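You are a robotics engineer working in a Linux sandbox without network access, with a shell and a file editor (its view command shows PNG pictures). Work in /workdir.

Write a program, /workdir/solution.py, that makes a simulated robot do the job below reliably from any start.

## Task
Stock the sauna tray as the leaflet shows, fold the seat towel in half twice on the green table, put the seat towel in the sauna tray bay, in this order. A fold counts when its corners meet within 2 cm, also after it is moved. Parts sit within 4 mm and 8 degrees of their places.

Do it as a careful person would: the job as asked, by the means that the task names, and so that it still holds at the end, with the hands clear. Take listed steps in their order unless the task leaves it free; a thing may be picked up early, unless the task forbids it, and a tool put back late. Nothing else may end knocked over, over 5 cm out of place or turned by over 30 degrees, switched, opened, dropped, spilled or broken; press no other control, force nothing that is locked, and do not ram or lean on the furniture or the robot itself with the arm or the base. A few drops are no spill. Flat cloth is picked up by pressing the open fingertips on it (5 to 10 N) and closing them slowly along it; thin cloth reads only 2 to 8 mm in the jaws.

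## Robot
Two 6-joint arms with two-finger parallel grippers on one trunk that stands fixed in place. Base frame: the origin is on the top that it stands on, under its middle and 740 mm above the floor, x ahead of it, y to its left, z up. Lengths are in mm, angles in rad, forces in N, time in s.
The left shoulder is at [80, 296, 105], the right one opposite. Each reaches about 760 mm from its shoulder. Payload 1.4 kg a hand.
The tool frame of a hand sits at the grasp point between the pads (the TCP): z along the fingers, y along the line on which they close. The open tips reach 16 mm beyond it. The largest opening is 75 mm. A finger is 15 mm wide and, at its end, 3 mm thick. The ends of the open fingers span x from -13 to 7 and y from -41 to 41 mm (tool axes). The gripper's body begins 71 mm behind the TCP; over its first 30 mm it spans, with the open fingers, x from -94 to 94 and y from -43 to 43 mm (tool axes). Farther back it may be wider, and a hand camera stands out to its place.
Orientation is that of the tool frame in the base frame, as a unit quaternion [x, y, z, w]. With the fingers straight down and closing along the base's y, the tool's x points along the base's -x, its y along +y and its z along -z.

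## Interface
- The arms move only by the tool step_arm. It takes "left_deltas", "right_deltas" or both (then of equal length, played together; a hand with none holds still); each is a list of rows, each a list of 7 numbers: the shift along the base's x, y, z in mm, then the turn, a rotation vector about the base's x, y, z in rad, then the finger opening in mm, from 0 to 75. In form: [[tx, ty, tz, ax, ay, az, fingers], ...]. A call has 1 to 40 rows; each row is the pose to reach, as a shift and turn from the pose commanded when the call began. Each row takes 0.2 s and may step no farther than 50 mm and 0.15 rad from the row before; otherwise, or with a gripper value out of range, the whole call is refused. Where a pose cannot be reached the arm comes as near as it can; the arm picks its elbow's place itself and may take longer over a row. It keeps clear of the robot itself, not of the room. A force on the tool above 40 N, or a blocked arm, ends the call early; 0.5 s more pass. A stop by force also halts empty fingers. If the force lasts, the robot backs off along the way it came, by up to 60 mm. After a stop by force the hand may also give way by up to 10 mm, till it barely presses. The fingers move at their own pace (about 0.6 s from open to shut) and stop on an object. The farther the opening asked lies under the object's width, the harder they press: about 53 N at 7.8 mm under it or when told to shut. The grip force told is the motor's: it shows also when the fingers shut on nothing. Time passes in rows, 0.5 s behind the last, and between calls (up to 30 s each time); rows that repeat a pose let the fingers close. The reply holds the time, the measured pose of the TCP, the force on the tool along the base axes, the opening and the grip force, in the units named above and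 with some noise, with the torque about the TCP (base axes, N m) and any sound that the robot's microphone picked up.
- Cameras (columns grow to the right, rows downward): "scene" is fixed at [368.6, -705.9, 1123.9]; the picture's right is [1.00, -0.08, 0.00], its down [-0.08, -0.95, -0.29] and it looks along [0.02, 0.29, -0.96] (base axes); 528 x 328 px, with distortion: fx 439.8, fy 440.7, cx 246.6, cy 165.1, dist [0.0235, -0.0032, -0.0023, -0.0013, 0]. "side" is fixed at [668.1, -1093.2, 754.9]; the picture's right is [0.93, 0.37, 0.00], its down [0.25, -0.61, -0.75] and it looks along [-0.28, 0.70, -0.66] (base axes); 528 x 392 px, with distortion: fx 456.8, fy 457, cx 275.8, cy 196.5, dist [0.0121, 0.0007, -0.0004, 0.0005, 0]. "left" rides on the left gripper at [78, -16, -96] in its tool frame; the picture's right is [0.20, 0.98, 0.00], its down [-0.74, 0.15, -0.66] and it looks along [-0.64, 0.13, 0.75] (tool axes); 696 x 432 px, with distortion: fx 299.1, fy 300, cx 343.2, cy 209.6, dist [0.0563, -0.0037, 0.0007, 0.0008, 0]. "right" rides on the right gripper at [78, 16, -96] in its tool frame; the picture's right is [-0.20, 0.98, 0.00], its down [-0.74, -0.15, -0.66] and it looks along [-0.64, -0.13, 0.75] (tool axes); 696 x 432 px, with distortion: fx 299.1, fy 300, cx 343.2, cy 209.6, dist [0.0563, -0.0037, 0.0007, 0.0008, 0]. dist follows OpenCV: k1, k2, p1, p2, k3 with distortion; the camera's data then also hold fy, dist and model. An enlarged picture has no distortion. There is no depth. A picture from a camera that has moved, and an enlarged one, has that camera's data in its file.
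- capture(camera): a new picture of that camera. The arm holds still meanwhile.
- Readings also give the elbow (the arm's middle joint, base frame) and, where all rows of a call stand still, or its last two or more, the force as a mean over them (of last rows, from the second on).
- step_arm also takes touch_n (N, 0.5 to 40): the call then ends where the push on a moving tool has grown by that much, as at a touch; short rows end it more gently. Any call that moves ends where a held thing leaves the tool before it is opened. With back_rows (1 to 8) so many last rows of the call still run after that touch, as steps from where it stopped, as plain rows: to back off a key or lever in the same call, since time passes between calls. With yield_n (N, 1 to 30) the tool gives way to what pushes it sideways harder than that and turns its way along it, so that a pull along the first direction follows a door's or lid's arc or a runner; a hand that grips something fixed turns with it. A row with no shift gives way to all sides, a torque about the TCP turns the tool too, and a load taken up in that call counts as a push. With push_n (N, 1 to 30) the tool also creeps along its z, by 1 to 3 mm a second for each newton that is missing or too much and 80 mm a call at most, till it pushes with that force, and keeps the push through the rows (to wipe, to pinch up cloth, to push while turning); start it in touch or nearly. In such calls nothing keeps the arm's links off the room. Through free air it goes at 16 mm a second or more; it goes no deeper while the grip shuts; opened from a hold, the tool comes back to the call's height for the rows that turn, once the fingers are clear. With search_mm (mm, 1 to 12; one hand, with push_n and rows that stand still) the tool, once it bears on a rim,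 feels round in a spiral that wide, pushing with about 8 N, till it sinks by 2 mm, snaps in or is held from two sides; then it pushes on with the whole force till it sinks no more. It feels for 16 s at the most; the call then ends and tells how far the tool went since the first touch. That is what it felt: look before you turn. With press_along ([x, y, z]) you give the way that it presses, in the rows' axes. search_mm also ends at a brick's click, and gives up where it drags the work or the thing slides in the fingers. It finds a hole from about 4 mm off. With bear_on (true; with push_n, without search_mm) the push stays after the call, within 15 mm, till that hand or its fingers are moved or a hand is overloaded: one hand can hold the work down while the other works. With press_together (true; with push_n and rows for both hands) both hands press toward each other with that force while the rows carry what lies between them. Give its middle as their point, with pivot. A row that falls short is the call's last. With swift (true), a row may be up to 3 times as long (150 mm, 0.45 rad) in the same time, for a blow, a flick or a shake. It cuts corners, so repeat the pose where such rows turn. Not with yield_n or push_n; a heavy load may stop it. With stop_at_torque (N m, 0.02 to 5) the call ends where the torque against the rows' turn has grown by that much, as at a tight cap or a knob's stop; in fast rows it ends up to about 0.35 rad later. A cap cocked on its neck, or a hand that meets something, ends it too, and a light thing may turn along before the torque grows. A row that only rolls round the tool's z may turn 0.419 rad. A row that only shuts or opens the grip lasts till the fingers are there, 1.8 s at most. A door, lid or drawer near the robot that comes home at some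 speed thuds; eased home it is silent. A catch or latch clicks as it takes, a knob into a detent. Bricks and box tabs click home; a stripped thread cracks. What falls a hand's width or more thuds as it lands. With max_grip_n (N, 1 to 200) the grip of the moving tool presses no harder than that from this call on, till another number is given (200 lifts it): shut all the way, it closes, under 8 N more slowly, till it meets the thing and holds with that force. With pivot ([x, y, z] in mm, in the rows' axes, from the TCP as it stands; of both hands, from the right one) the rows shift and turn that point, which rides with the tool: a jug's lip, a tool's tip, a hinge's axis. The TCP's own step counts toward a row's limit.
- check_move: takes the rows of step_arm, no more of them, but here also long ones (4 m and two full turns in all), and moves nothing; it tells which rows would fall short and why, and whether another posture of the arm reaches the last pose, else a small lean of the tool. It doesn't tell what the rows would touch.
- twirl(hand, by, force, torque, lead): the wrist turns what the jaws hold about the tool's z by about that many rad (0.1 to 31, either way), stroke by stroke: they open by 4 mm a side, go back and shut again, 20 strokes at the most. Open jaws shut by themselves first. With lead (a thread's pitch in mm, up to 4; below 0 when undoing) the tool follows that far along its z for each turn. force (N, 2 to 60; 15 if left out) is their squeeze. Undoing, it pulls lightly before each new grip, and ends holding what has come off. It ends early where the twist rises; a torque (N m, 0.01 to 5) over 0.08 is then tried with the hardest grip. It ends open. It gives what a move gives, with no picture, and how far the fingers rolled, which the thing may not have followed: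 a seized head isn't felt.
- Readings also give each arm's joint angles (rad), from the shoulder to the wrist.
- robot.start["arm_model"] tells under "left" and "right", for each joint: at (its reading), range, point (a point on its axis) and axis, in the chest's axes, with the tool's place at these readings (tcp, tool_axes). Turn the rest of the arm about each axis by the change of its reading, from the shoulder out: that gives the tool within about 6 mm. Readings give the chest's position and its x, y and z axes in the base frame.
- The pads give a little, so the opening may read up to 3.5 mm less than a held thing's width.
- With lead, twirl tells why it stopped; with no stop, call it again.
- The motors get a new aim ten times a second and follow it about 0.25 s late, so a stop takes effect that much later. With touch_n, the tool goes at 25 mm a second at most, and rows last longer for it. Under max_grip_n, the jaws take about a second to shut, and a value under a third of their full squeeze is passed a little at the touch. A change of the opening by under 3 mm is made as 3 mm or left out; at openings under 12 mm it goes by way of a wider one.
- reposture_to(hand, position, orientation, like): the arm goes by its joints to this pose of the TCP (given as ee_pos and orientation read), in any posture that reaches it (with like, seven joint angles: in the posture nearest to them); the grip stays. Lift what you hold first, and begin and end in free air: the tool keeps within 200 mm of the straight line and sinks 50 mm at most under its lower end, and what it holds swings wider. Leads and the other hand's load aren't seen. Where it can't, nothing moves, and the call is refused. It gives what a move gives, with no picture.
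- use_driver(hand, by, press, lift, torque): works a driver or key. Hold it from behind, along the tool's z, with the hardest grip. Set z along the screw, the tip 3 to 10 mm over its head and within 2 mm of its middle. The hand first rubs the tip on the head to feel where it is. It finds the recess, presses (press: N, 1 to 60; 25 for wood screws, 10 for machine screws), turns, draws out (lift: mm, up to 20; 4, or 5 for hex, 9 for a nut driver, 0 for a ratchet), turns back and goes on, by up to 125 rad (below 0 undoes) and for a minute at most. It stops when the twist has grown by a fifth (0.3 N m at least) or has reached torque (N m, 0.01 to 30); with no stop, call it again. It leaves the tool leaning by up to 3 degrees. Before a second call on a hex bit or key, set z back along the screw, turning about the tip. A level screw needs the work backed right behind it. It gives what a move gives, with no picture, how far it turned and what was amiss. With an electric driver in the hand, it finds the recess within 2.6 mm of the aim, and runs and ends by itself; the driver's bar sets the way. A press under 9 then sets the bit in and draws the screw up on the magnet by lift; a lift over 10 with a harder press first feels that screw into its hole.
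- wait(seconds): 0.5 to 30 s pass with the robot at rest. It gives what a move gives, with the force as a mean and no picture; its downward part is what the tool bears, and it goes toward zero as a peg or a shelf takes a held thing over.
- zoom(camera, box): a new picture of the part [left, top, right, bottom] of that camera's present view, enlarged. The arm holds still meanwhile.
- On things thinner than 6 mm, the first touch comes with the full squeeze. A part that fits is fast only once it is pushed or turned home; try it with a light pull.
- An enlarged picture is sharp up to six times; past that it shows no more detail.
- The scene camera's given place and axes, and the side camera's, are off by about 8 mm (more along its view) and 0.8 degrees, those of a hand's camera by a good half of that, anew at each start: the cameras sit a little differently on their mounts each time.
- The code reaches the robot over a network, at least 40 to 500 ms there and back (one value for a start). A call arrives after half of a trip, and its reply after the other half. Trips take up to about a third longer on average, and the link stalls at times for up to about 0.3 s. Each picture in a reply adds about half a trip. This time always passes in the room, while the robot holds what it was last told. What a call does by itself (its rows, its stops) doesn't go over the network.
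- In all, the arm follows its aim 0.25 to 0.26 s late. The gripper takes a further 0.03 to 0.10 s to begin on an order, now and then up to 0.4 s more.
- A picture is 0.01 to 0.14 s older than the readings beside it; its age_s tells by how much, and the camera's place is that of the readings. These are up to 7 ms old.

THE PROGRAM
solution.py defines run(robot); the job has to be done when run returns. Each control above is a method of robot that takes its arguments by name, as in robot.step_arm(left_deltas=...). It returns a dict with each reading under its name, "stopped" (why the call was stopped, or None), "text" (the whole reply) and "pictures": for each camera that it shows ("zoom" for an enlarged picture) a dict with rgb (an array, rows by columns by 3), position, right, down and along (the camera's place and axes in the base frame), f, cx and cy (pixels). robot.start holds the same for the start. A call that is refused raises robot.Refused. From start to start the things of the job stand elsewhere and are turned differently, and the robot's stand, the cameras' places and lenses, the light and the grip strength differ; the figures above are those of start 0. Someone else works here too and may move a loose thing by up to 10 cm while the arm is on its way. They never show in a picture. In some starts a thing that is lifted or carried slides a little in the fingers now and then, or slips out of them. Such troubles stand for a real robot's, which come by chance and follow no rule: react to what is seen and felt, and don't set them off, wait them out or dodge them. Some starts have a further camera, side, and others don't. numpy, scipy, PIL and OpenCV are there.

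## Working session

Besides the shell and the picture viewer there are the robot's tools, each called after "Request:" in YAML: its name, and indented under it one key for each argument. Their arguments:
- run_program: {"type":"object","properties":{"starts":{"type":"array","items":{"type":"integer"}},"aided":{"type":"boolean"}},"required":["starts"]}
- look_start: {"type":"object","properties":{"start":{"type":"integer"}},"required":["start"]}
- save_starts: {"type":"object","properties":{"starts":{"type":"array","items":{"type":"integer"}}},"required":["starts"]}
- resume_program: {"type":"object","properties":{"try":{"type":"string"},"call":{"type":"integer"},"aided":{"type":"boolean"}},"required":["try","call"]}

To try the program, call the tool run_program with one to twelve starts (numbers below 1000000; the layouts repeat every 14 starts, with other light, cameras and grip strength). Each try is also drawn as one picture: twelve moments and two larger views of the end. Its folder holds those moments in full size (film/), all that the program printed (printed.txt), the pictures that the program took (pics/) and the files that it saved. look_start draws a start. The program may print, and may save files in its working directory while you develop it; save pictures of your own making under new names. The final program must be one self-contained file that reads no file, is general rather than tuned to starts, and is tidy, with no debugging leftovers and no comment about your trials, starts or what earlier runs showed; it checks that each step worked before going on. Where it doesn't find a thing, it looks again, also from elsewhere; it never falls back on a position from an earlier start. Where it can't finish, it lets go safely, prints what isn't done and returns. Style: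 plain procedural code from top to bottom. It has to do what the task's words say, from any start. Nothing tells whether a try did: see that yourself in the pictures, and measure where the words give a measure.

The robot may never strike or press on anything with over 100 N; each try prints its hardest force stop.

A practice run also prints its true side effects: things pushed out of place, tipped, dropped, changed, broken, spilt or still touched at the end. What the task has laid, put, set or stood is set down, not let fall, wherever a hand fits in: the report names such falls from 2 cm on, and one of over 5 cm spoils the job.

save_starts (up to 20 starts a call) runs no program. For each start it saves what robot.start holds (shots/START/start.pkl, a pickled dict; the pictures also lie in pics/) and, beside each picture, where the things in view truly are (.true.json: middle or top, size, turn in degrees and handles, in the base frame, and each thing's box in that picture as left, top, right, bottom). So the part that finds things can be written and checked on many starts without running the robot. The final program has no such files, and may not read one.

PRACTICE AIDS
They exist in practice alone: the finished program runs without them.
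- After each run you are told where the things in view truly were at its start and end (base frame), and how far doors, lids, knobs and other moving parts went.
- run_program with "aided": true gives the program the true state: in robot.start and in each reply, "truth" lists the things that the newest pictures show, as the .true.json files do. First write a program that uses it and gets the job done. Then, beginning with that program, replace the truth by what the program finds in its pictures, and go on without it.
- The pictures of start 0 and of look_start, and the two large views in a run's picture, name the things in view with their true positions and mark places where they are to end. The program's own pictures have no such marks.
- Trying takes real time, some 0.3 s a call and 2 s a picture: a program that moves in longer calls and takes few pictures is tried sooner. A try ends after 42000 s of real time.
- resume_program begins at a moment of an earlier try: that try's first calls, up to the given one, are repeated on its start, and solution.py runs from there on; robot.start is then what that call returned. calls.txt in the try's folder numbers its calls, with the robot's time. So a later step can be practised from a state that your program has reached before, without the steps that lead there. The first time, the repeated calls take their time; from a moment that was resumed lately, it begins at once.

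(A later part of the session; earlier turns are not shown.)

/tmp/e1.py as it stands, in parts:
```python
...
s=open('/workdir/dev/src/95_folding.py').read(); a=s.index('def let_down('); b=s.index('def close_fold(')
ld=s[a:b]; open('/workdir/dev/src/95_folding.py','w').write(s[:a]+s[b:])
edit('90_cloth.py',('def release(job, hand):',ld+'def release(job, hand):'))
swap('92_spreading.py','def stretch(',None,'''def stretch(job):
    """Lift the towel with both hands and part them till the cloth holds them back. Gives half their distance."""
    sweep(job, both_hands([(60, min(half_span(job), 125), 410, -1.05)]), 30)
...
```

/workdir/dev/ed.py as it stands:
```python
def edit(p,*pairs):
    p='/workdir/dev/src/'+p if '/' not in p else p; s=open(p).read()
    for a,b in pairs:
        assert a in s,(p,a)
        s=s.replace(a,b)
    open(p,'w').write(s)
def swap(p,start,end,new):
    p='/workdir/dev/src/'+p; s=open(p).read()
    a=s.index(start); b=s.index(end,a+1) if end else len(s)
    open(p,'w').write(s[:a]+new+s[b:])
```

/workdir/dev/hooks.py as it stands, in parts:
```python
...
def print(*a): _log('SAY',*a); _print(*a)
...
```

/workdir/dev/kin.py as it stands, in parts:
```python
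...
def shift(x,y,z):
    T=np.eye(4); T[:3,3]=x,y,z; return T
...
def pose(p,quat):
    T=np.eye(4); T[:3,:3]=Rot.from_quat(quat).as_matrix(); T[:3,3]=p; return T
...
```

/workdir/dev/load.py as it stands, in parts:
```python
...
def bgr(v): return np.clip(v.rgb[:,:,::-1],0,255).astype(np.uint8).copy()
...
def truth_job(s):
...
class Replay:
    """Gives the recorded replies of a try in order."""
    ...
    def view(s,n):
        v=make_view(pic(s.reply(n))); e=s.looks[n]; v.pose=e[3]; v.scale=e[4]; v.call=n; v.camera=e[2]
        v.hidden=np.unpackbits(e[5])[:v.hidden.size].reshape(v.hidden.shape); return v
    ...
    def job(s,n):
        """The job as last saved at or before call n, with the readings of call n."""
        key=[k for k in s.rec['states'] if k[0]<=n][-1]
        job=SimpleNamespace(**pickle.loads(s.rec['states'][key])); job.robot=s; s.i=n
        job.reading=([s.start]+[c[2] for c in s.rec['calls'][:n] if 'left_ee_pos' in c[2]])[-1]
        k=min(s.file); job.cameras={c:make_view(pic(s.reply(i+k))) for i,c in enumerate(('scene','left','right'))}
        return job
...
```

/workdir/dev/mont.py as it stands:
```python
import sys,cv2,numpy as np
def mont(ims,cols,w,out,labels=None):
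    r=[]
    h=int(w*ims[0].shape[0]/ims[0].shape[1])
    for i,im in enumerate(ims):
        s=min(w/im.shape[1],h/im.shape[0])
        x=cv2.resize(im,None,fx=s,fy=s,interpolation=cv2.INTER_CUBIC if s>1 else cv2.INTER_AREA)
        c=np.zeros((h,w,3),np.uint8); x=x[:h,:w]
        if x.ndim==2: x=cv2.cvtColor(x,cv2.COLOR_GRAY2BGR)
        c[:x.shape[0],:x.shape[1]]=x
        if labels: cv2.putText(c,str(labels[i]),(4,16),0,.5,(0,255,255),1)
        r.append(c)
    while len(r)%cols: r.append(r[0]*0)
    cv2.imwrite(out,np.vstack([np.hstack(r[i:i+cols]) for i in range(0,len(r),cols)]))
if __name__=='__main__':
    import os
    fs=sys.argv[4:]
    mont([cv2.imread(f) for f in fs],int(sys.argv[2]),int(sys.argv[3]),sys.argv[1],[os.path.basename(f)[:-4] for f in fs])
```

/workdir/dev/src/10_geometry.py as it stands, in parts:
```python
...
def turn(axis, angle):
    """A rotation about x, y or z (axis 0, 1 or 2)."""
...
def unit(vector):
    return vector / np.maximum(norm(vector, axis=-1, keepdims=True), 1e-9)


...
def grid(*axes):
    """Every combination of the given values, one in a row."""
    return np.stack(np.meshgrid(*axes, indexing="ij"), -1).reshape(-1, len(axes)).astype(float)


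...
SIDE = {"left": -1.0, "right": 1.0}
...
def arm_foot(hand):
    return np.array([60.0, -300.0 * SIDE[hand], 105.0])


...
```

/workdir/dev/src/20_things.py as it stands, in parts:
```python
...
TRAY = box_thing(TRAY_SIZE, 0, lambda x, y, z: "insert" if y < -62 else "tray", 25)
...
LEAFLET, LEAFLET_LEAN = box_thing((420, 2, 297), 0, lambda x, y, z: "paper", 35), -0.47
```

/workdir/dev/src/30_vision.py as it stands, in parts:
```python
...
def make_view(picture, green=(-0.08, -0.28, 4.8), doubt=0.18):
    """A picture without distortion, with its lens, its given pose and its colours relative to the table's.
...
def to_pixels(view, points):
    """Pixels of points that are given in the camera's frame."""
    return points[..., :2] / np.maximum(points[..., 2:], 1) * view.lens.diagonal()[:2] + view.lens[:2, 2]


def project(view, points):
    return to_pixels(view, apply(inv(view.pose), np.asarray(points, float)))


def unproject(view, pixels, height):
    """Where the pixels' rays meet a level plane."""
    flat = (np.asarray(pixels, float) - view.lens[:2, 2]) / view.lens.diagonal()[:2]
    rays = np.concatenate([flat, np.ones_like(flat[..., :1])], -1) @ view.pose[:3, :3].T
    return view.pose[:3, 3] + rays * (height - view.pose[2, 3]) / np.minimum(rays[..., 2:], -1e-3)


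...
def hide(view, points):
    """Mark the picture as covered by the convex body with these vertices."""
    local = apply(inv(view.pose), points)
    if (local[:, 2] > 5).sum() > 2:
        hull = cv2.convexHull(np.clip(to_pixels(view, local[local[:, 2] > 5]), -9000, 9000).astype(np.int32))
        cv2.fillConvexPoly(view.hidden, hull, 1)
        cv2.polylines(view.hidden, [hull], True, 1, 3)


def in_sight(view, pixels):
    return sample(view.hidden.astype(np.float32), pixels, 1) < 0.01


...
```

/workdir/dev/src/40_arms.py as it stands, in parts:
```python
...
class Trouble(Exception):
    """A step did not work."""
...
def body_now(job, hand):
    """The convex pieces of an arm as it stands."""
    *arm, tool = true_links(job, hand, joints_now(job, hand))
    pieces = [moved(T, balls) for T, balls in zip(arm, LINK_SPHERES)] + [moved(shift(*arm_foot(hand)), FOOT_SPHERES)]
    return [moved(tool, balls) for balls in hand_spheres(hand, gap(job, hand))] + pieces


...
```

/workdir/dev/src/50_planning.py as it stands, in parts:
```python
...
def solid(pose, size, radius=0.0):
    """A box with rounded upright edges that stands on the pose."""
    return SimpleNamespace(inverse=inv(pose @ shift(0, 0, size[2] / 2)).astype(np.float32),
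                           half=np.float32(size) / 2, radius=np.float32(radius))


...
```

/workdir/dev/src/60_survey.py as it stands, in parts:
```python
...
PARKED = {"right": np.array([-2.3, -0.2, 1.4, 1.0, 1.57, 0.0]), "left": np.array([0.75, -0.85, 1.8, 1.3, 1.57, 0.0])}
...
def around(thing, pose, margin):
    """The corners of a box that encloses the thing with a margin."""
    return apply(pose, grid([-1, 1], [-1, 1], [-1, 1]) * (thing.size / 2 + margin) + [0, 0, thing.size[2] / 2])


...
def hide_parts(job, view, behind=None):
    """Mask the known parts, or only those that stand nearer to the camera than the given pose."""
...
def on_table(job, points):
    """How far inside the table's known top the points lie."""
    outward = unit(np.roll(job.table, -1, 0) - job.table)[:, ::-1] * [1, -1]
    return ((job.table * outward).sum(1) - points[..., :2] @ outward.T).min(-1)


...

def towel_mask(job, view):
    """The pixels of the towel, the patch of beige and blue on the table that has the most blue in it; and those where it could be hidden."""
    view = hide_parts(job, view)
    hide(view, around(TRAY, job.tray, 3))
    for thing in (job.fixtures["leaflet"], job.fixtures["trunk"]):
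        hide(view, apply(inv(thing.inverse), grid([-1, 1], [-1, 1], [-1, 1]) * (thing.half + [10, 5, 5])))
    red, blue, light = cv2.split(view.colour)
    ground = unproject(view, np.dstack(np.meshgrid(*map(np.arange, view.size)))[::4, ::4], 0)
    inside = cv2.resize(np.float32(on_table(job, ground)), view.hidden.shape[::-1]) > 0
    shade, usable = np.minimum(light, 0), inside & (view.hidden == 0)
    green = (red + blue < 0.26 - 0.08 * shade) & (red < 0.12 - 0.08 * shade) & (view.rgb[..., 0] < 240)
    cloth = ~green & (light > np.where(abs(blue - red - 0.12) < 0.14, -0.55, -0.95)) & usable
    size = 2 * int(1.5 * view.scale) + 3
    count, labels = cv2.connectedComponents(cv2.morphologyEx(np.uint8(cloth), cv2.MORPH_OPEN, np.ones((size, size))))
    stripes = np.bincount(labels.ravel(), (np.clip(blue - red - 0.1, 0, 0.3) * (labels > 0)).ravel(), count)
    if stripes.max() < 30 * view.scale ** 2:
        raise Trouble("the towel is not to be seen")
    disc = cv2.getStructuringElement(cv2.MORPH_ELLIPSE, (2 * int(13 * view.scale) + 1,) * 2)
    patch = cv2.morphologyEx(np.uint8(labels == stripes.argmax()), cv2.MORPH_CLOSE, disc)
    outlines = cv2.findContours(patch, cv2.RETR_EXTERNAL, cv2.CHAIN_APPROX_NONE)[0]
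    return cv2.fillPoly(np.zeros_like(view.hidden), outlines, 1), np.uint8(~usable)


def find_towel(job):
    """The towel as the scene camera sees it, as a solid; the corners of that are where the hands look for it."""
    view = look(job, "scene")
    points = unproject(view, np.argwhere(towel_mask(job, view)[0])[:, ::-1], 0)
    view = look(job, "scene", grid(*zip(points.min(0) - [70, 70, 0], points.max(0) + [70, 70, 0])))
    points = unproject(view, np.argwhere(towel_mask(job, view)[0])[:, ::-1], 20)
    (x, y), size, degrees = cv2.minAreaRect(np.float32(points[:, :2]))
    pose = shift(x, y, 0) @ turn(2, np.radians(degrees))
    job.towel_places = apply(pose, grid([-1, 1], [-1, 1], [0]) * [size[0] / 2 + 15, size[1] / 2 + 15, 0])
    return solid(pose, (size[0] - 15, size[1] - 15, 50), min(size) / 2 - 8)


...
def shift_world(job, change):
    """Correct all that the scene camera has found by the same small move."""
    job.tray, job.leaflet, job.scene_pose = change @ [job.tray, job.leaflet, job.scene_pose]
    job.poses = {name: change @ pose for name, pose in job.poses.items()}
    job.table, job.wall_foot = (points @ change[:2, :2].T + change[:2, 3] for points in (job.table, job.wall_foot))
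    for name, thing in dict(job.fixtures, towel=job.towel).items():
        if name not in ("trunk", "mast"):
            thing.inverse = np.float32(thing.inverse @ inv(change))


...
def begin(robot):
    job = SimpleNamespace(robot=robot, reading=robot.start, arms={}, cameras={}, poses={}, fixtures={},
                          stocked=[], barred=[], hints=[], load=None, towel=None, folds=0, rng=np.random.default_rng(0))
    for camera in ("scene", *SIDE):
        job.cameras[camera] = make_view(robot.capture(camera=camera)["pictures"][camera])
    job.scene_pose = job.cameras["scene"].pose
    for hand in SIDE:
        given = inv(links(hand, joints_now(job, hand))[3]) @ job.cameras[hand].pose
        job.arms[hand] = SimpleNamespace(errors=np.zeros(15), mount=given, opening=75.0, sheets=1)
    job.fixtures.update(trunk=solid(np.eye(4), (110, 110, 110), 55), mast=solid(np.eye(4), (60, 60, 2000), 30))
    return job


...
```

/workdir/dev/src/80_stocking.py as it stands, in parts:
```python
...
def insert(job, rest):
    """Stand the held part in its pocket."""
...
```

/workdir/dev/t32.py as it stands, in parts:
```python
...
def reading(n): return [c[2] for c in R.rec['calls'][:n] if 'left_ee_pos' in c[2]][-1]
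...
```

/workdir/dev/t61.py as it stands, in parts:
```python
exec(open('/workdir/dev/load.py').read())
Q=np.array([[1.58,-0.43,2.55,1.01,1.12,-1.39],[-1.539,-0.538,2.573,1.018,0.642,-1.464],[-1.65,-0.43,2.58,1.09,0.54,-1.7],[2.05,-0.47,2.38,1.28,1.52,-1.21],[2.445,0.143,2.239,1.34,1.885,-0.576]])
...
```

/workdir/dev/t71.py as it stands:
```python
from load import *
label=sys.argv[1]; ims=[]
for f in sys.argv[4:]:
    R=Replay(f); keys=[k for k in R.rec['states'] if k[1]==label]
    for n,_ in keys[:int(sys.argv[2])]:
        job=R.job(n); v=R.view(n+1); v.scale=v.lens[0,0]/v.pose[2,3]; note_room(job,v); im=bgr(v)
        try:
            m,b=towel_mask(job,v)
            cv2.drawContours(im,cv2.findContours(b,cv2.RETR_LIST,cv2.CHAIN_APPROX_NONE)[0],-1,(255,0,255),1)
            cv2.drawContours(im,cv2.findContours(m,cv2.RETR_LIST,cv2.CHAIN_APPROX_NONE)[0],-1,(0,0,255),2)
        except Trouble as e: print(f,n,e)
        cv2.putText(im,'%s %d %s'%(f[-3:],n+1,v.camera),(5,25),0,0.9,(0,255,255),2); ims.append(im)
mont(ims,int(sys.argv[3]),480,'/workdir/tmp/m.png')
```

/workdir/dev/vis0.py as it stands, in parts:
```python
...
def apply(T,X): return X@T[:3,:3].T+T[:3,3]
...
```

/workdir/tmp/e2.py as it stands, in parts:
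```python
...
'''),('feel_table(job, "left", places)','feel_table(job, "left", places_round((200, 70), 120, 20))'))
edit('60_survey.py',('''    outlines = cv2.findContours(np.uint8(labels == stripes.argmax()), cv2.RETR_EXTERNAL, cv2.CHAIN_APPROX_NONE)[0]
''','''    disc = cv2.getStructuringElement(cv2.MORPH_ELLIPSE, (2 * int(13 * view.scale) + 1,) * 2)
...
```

View /workdir/tmp/m.png

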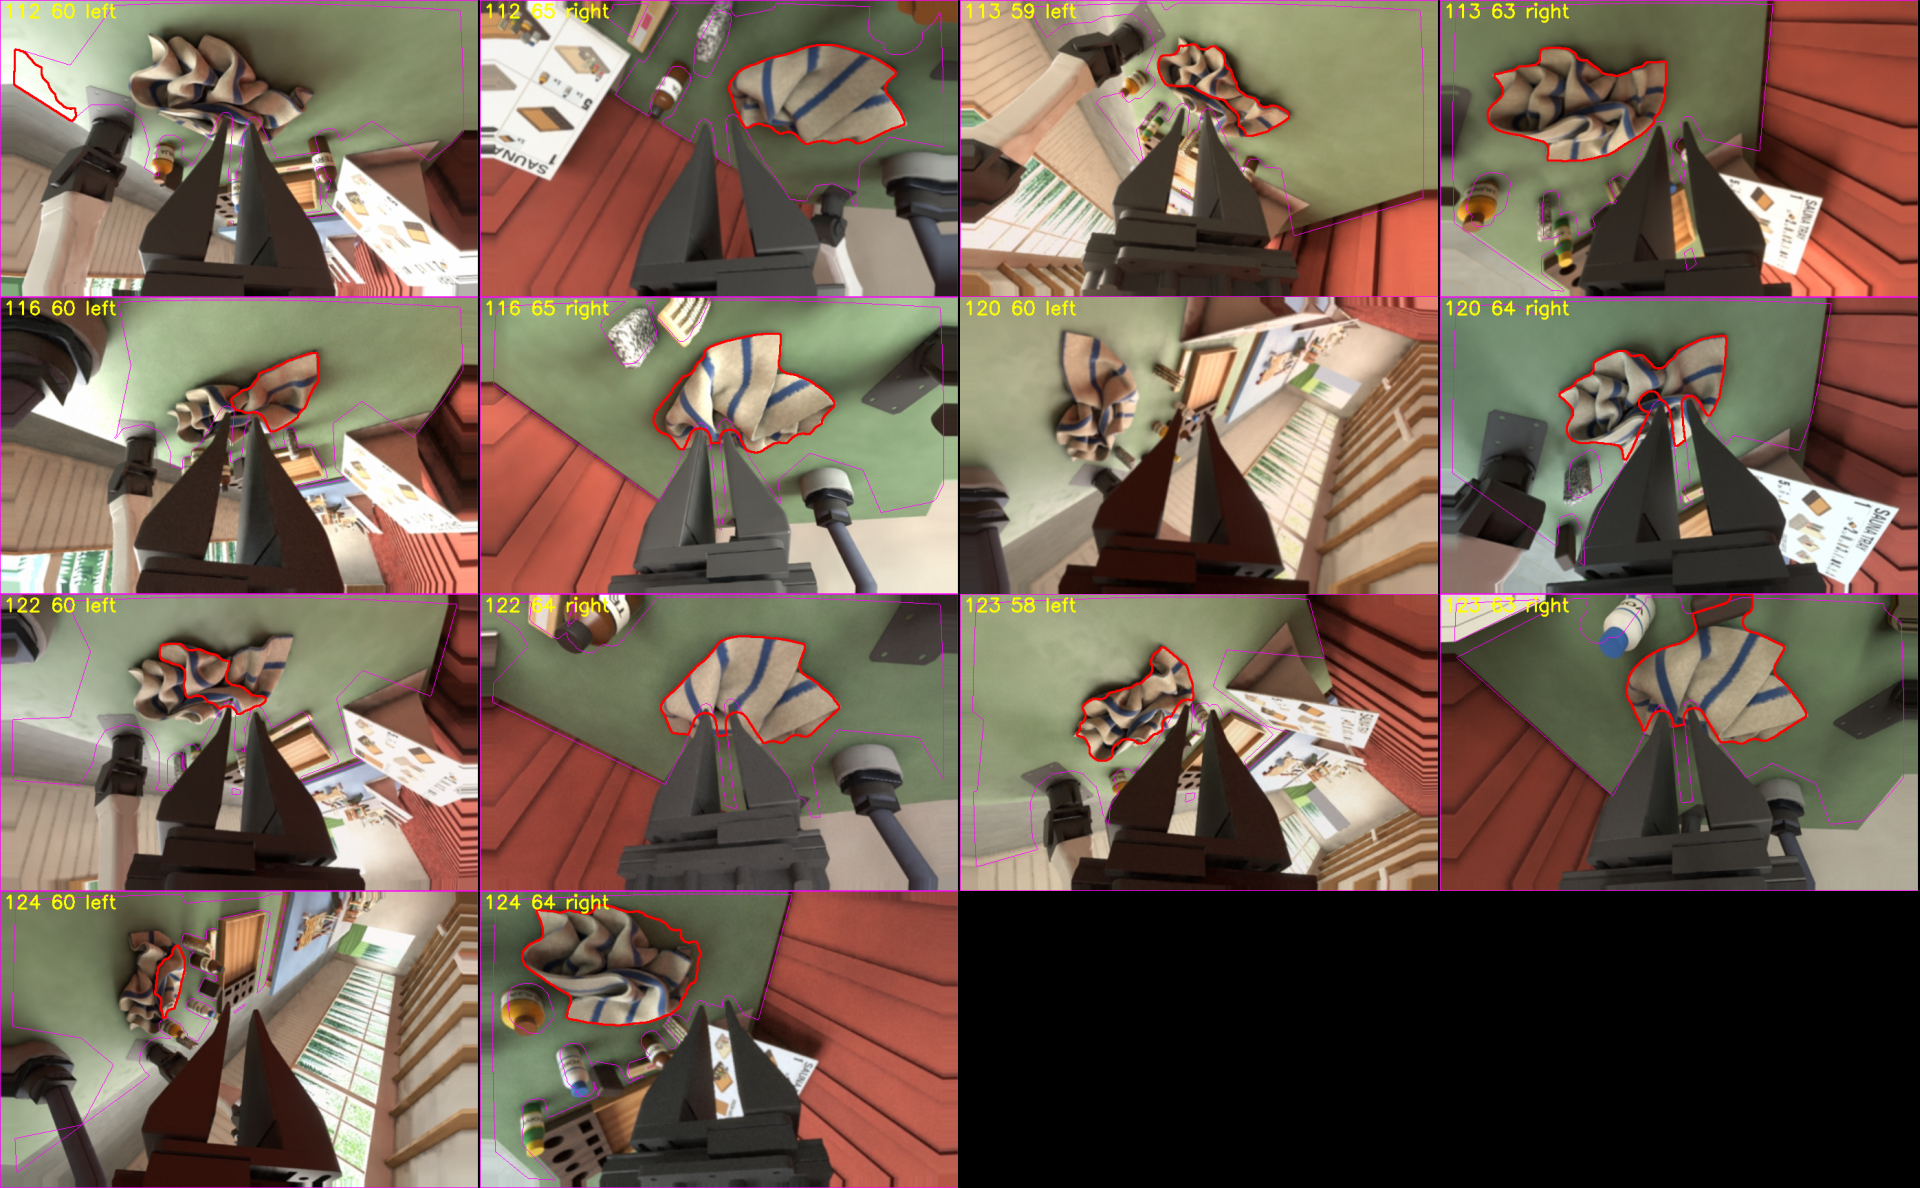

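```bash
cd /workdir/dev && sed -i "s#,480,#,400,#" t71.py && python t71.py CLOSE 3 5 063_start{112,113,116,120,122,123,124}
```

```text
063_start112 76 the towel is not to be seen
063_start116 79 the towel is not to be seen
063_start123 77 the towel is not to be seen
```

View /workdir/tmp/m.png

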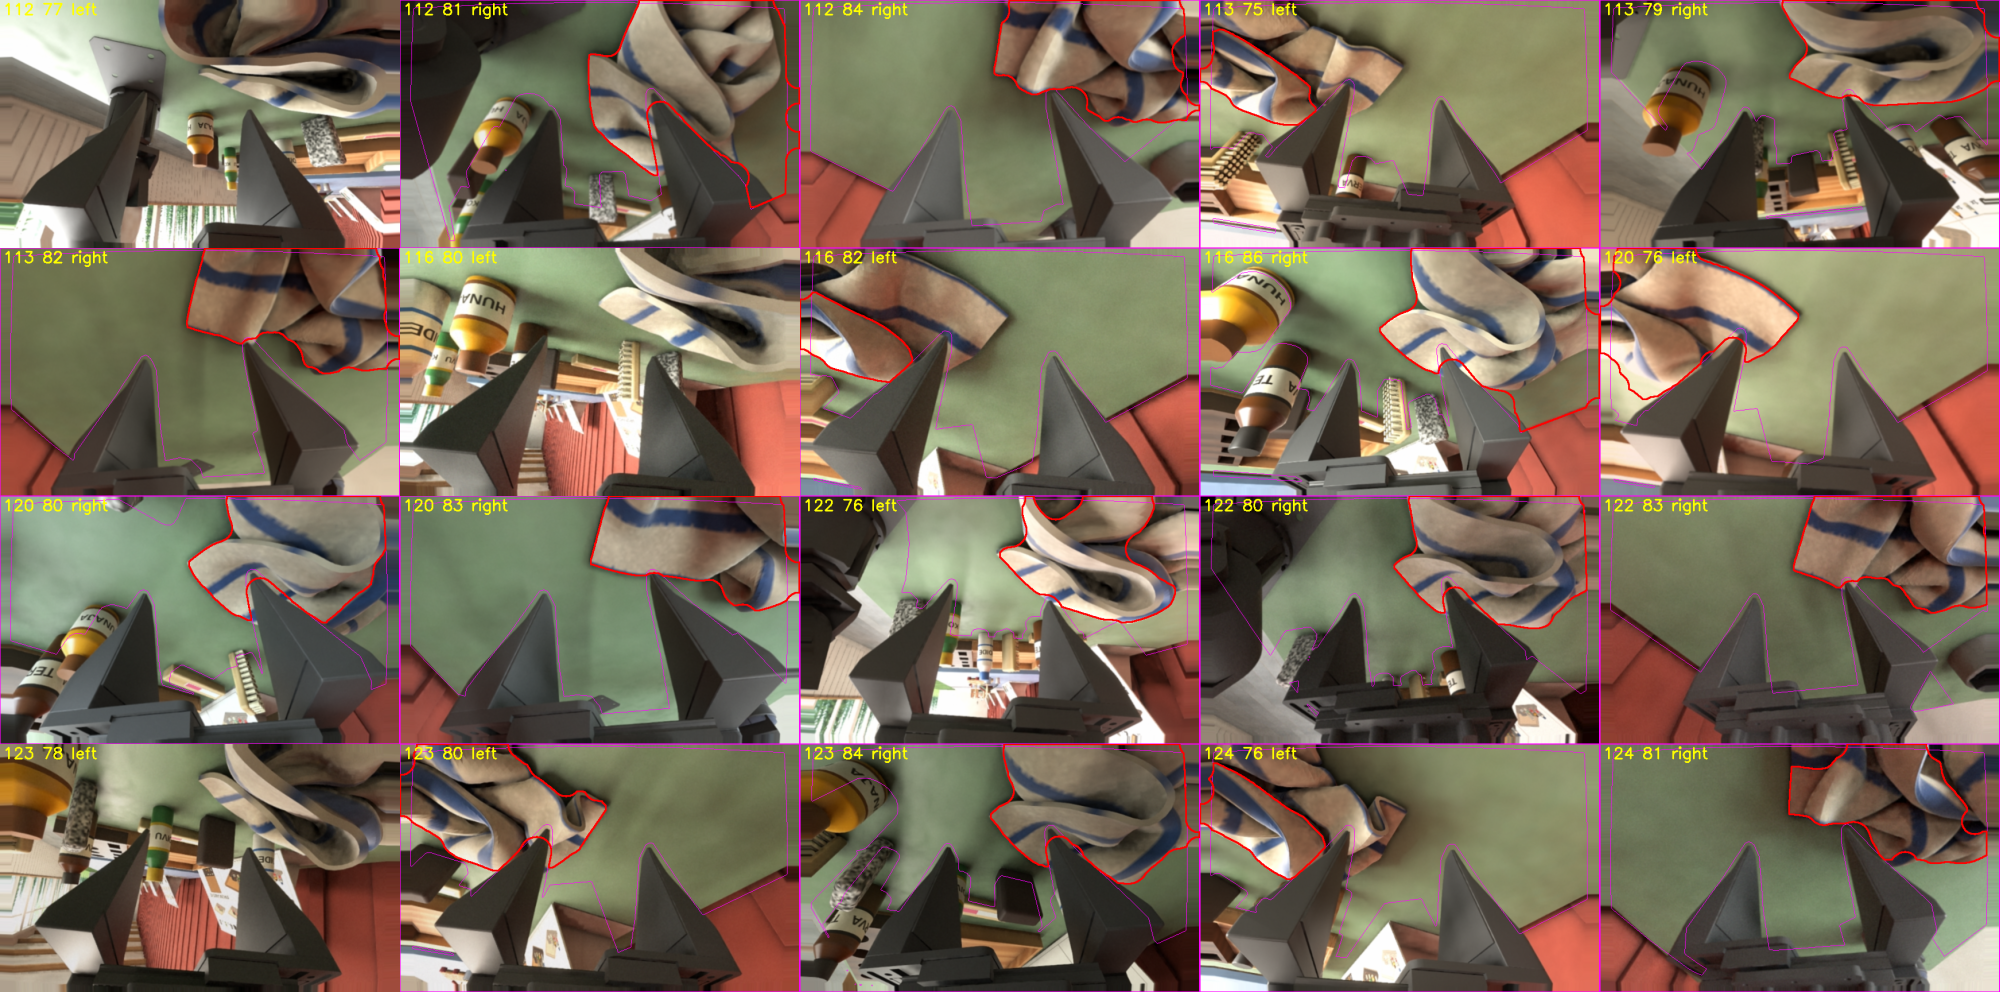

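```bash
cd /workdir/dev && cat > t72.py <<'E'
from load import *
ims=[]
for f,n in (('112',60),('122',60),('116',86),('113',75)):
    R=Replay('063_start'+f); v=R.view(n); red,blue,light=cv2.split(v.colour); print(v.green)
    ims+=[bgr(v)]+[cv2.applyColorMap(np.uint8(np.clip(128+x*320,0,255)),cv2.COLORMAP_JET) for x in (red,blue)]
mont(ims,3,520,'/workdir/tmp/m.png')
R=Replay('063_start120'); v=R.view(64); print(unproject(v,np.array([[1487-1440,410-297],[1538-1440,411-297],[1481-1440,452-297],[1537-1440,450-297]])*696/480,6))
R=Replay('063_start122'); v=R.view(64); print(unproject(v,np.array([[870-480,657-594],[926-480,663-594],[884-480,612-594],[942-480,614-594]])*696/480,6))
E
python t72.py
```

```text
[-0.07 -0.28  4.88]
[-0.05 -0.19  5.02]
[-0.13 -0.28  4.95]
[-0.   -0.34  4.91]
[[  23.18 -203.63    6.  ]
 [  77.14 -187.3     6.  ]
 [  23.65 -269.71    6.  ]
 [  87.59 -251.41    6.  ]]
[[  95.16 -205.64    6.  ]
 [  32.53 -202.19    6.  ]
 [ 107.64 -253.2     6.  ]
 [  55.19 -253.26    6.  ]]
```

View /workdir/tmp/m.png

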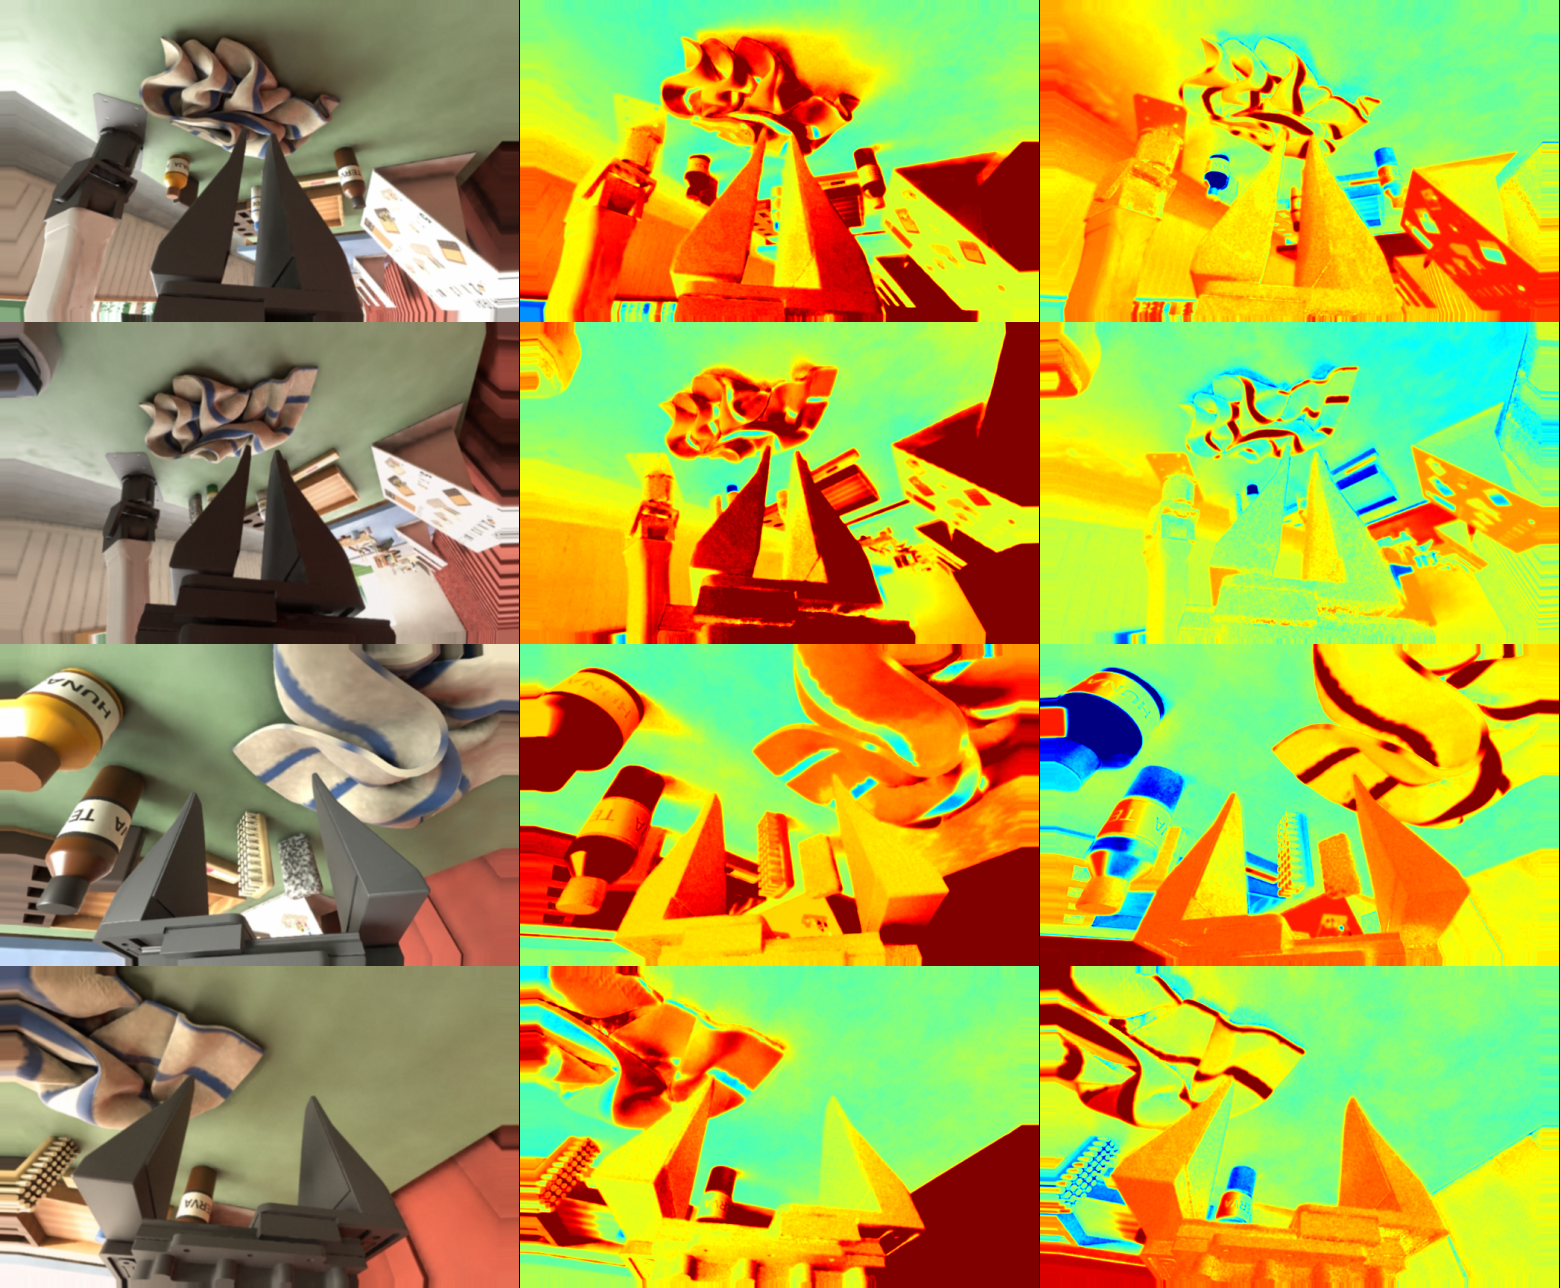

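```bash
cd /workdir/dev && python - <<'E'
from ed import *
swap('60_survey.py','def towel_mask(','def find_towel(','''def patches(mask, size):
    """The mask's separate patches that are at least so many pixels wide, numbered from 1."""
    return cv2.connectedComponents(cv2.morphologyEx(np.uint8(mask), cv2.MORPH_OPEN, np.ones((size, size))), connectivity=4)[1]


def bare_table(view):
    """The pixels of the table: its green, and the glare or shade into which that fades without an edge."""
    red, blue, light = cv2.split(view.colour)
    shade = np.minimum(light, 0)
    green = (red + blue < 0.24 - 0.08 * shade) & (red < 0.12 - 0.08 * shade) & (view.rgb[..., 0] < 240)
    slopes = np.gradient(cv2.GaussianBlur(view.colour * np.float32([2, 2, 1]), (0, 0), 1.2), axis=(0, 1))
    labels = patches(norm(np.dstack(slopes), axis=2) < 0.03, 5)
    share = np.bincount(labels.ravel(), green.ravel()) / np.bincount(labels.ravel())
    return green | (labels > 0) & (share[labels] > 0.4)


def towel_mask(job, view):
    """The pixels of the towel, the patch on the table that has the most blue in it; and those where it could be hidden."""
    view = hide_parts(job, view)
    hide(view, around(TRAY, job.tray, 3))
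    for name in ("leaflet", "trunk", "left plate", "right plate"):
        hide(view, apply(inv(job.fixtures[name].inverse), grid([-1, 1], [-1, 1], [-1, 1]) * (job.fixtures[name].half + 6)))
    red, blue, light = cv2.split(view.colour)
    ground = unproject(view, np.dstack(np.meshgrid(*map(np.arange, view.size)))[::4, ::4], 0)
    usable = (cv2.resize(np.float32(on_table(job, ground)), view.hidden.shape[::-1]) > 0) & (view.hidden == 0)
    table = bare_table(view)
    nearby = cv2.blur(np.float32(np.dstack([light * table * usable, table * usable])), (int(60 * view.scale) + 9,) * 2)
    light = light - np.minimum(nearby[..., 0] / (nearby[..., 1] + 0.02), 0)
    size = 2 * int(1.5 * view.scale) + 3
    labels = patches(usable & ~table, size)
    stripes = np.bincount(labels.ravel(), (np.clip(blue - red - 0.2, 0, 0.2) * (labels > 0) * (light < 0.3)).ravel())
    cloth = patches((labels == stripes.argmax()) & (light > np.where(abs(blue - red - 0.12) < 0.14, -0.5, -0.8)), size) > 0
    if stripes.max() < 15 * view.scale ** 2 or not cloth.any():
        raise Trouble("the towel is not to be seen")
    disc = cv2.getStructuringElement(cv2.MORPH_ELLIPSE, (2 * int(13 * view.scale) + 1,) * 2)
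    outlines = cv2.findContours(cv2.morphologyEx(np.uint8(cloth), cv2.MORPH_CLOSE, disc), cv2.RETR_EXTERNAL, cv2.CHAIN_APPROX_NONE)[0]
    return cv2.fillPoly(np.zeros_like(view.hidden), outlines, 1), np.uint8(~usable)


''')
edit('60_survey.py',('''        job.arms[hand] = SimpleNamespace(errors=np.zeros(15), mount=given, opening=75.0, sheets=1)
''','''        job.arms[hand] = SimpleNamespace(errors=np.zeros(15), mount=given, opening=75.0, sheets=1)
        job.fixtures[hand + " plate"] = solid(shift(*arm_foot(hand)[:2], 0), (72, 204, 8))
'''),('''    for name, thing in dict(job.fixtures, towel=job.towel).items():
        if name not in ("trunk", "mast"):
''','''    for name, thing in dict(job.fixtures, towel=job.towel).items():
        if name in ("wall", "leaflet", "towel"):
'''))
edit('30_vision.py',('''    local = apply(inv(view.pose), points)
    if (local[:, 2] > 5).sum() > 2:
        hull = cv2.convexHull(np.clip(to_pixels(view, local[local[:, 2] > 5]), -9000, 9000).astype(np.int32))
''','''    local = apply(inv(view.pose), points)
    if (local[:, 2] > 5).sum() > 2:
        hull = cv2.convexHull(np.clip(to_pixels(view, local[local[:, 2] > 5]), -30000, 30000).astype(np.int32))
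'''))
edit('/workdir/dev/load.py',('''        k=min(s.file);''','''        for hand in SIDE: job.fixtures[hand + " plate"] = solid(shift(*arm_foot(hand)[:2], 0), (72, 204, 8))
        k=min(s.file);'''))
E
python t71.py CLOSE 3 5 063_start{112,113,116,120,122,123,124}; cp ../tmp/m.png ../tmp/m2.png;  python t71.py VIEW 3 5 063_start{112,113,116,120,122,123,124}
```

```text
063_start116 79 the towel is not to be seen
063_start123 77 the towel is not to be seen
```

View /workdir/tmp/m.png

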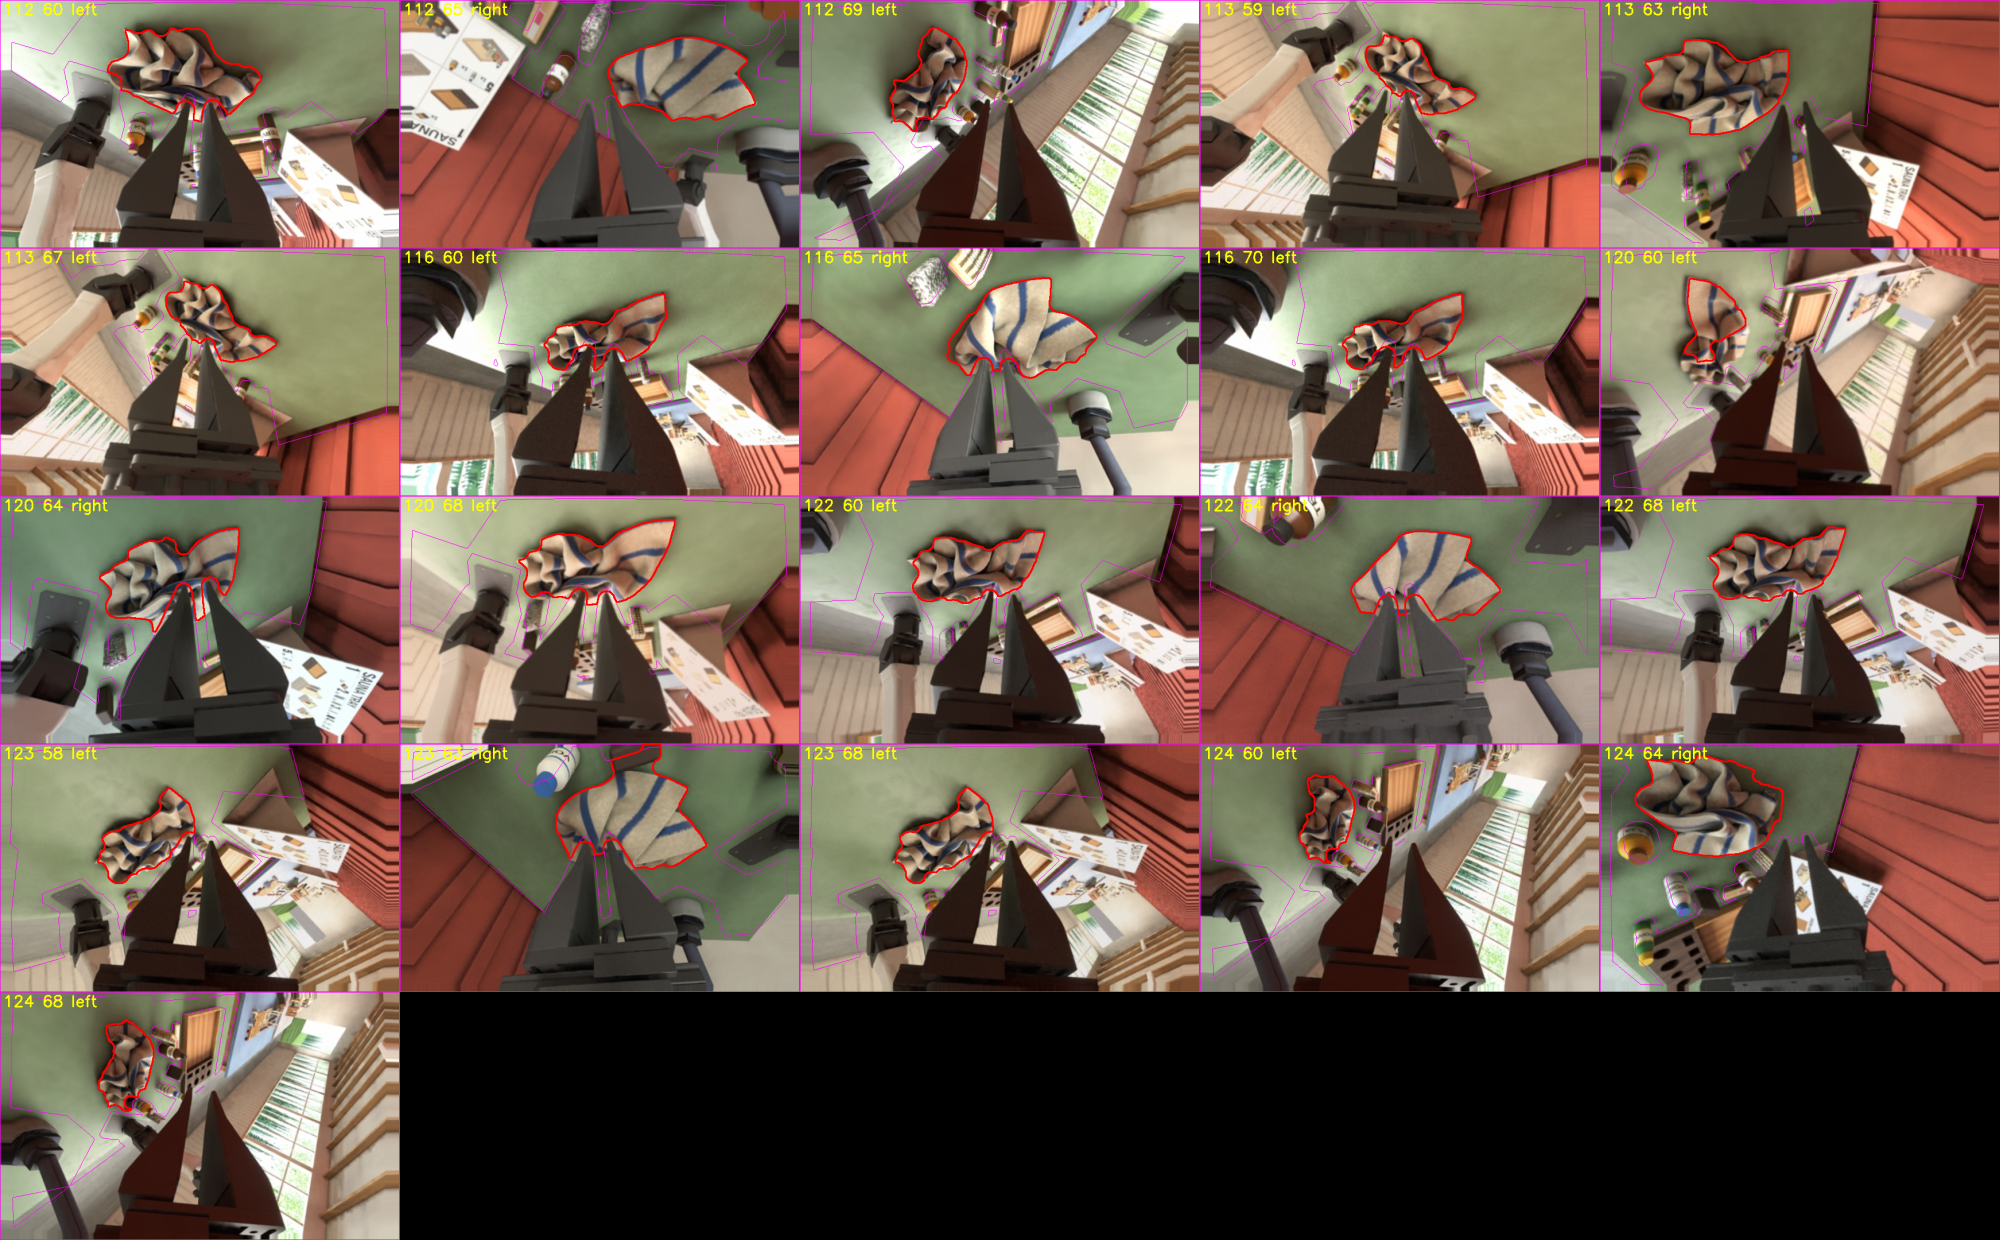

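```bash
cd /workdir/dev && cat > t73.py <<'E'
from load import *
desk=shift(160,-120,0)@turn(2,0.2); bench=shift(127,-85,0)@turn(2,-0.44)
P=apply(desk,grid(np.arange(0,331,15),np.arange(-195,196,15),[0])); B=apply(bench,grid(np.arange(-15,351,15),np.arange(-15,211,15),[0]))
for s in list(range(14))+list(range(112,132)):
    job=truth_job(s); v=make_view(job.reading['pictures']['scene'])
    for h in SIDE: job.reading[h+'_joint angles']=np.insert(PARKED[h],2,0)
    d=unit(grid(*[(-1,0,1)]*3))
    for h in SIDE:
        for b in body_now(job,h): hide(v,(b[:,None,:3]+(b[:,None,3:]+10)*d).reshape(-1,3))
    hide(v,around(LEAFLET,job.leaflet,5))
    print(s,v.pose[:3,3].round(),'%.2f %.2f'%(in_sight(v,project(v,P)).mean(),in_sight(v,project(v,B)).mean()),end=' ; ' if s%2==0 else '\n')
E
python t73.py
```

```text
0 [ 369. -706. 1124.] 1.00 1.00 ; 1 [ 287. -378. 1170.] 1.00 1.00
2 [ 279. -610. 1118.] 1.00 1.00 ; 3 [ 194. -593. 1094.] 1.00 1.00
4 [  426. -1442.   896.] 1.00 1.00 ; 5 [ 199. -369. 1146.] 1.00 1.00
6 [ 153. -694. 1451.] 1.00 0.99 ; 7 [ 166. -558. 1137.] 1.00 1.00
8 [  599. -1105.   777.] 0.97 0.97 ; 9 [ 351. -626. 1098.] 0.97 1.00
10 [ 284. -609. 1169.] 1.00 1.00 ; 11 [ 196. -565. 1134.] 1.00 1.00
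12 [ 383.   45. 1464.] 0.96 0.99 ; 13 [ 258. -552. 1178.] 1.00 1.00
112 [ 492. -312. 1182.] 1.00 1.00 ; 113 [ 410. -537. 1145.] 1.00 1.00
114 [ 257. -638. 1106.] 1.00 1.00 ; 115 [ 263. -539. 1119.] 1.00 1.00
116 [ 119. -634. 1090.] 1.00 0.97 ; 117 [  97. -458. 1114.] 1.00 1.00
118 [  342. -1169.   670.] 1.00 1.00 ; 119 [ 419. -374. 1172.] 1.00 1.00
120 [ 659. -162. 1492.] 0.98 1.00 ; 121 [ 450. -652. 1453.] 0.98 1.00
122 [ 348. -851. 1458.] 1.00 1.00 ; 123 [ 164. -504. 1144.] 1.00 1.00
124 [  525. -1117.   652.] 1.00 0.98 ; 125 [ 289. -583. 1173.] 1.00 1.00
126 [ 435. -306. 1191.] 1.00 1.00 ; 127 [ 255. -357. 1168.] 1.00 1.00
128 [ 247.  -69. 1139.] 1.00 1.00 ; 129 [ 148. -416. 1128.] 1.00 1.00
130 [ 148. -636. 1096.] 1.00 0.98 ; 131 [ 289. -618. 1100.] 0.98 1.00
```

```bash
cd /workdir && cat dev/x2.py | head -40; python - <<'E'
import pickle
for s in (118,121,113):
    r=pickle.load(open(f'/workdir/runs/061_start{s}/rec.pkl','rb')); k=0
    for i,c in enumerate(r['calls']):
        t=c[2].get('text','')
        if 'body' in t and k<2:
            k+=1; print(s,i,[l[:420] for l in t.split('\n') if 'body' in l], c[2]['right_joint angles'],c[2]['right_ee_pos'])
E
```

```text
def _main(robot):
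    job=begin(robot); job.table=np.array([[-2000,-2000],[2000,-2000],[2000,2000],[-2000,2000.]])
    rng=np.random.default_rng(1); out=[]
    q=joints_for(job,'right',tool_at([230,-300,175],0,0.1))
    follow(job,{'right':np.array([joints_now(job,'right'),[-1,-0.2,1.4,1.2,1.57,0],q])})
    start=links('right',joints_now(job,'right'))[3]
    while len(out)<500:
        r,b,z=rng.uniform(70,190),rng.uniform(-0.9,0.9),rng.uniform(20,100); o=float(rng.choice([36,58]))
        T=shift(60+r*np.cos(b),-300+r*np.sin(b),z)@turn(2,b+rng.uniform(-1.9,1.9))@turn(1,-rng.uniform(-0.9,0.5))@DOWN
        q=joints_for(job,'right',T)
        if joint_room(q)<0.05: continue
        up,fo,wr,tool=true_links(job,'right',q); f=moved(tool,np.vstack(hand_spheres('right',o)))
        d=min(apart(f,moved(up,LINK_SPHERES[0])),apart(f,moved(shift(*arm_foot('right')),FOOT_SPHERES)))
        if not -15<d<35: continue
        rows=[[*(P[:3,3]-start[:3,3]),*to_vector(P@inv(start))[3:],o] for P in (shift(0,0,175-z)@shift(40*np.cos(b),40*np.sin(b),0)@T,shift(40*np.cos(b),40*np.sin(b),40)@T,T)]
        try: t=robot.check_move(right_deltas=np.array(rows).tolist())['text']
        except robot.Refused as e: t='REF '+str(e)
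        out.append((q,o,t))
    _pk.dump(out,open('self.pkl','wb'))
118 290 ["right hand out of reach, approached as far as the arm can: row 2 (row 2: the arm would meet the robot's body; short by 3.0 mm and 0.0 rad)"] [-1.539, -0.538, 0.0, 2.573, 1.018, 0.642, -1.464] [171.3, -441.3, 67.5]
118 305 ["right hand out of reach, approached as far as the arm can: row 2 (row 2: the arm would meet the robot's body; short by 3.0 mm and 0.0 rad)"] [-1.539, -0.545, 0.0, 2.576, 1.004, 0.642, -1.452] [171.5, -442.6, 67.7]
121 147 ["right hand out of reach, approached as far as the arm can: row 2 (row 2: the arm would meet the robot's body; short by 6.0 mm and 0.0 rad)"] [2.049, -0.469, 0.0, 2.381, 1.281, 1.524, -1.21] [32.6, -174.9, 74.3]
121 154 ["right hand out of reach, approached as far as the arm can: row 2 (row 2: the arm would meet the robot's body; short by 11.0 mm and 0.0 rad)"] [2.445, 0.143, 0.0, 2.232, 1.342, 1.885, -0.576] [17.7, -167.7, 62.9]
113 202 ["right hand out of reach, approached as far as the arm can: row 17 (row 17: the arm would meet the robot's body; short by 4.0 mm and 0.0 rad)"] [1.576, -0.429, 0.0, 2.546, 1.007, 1.117, -1.391] [25.3, -153.3, 26.4]
```

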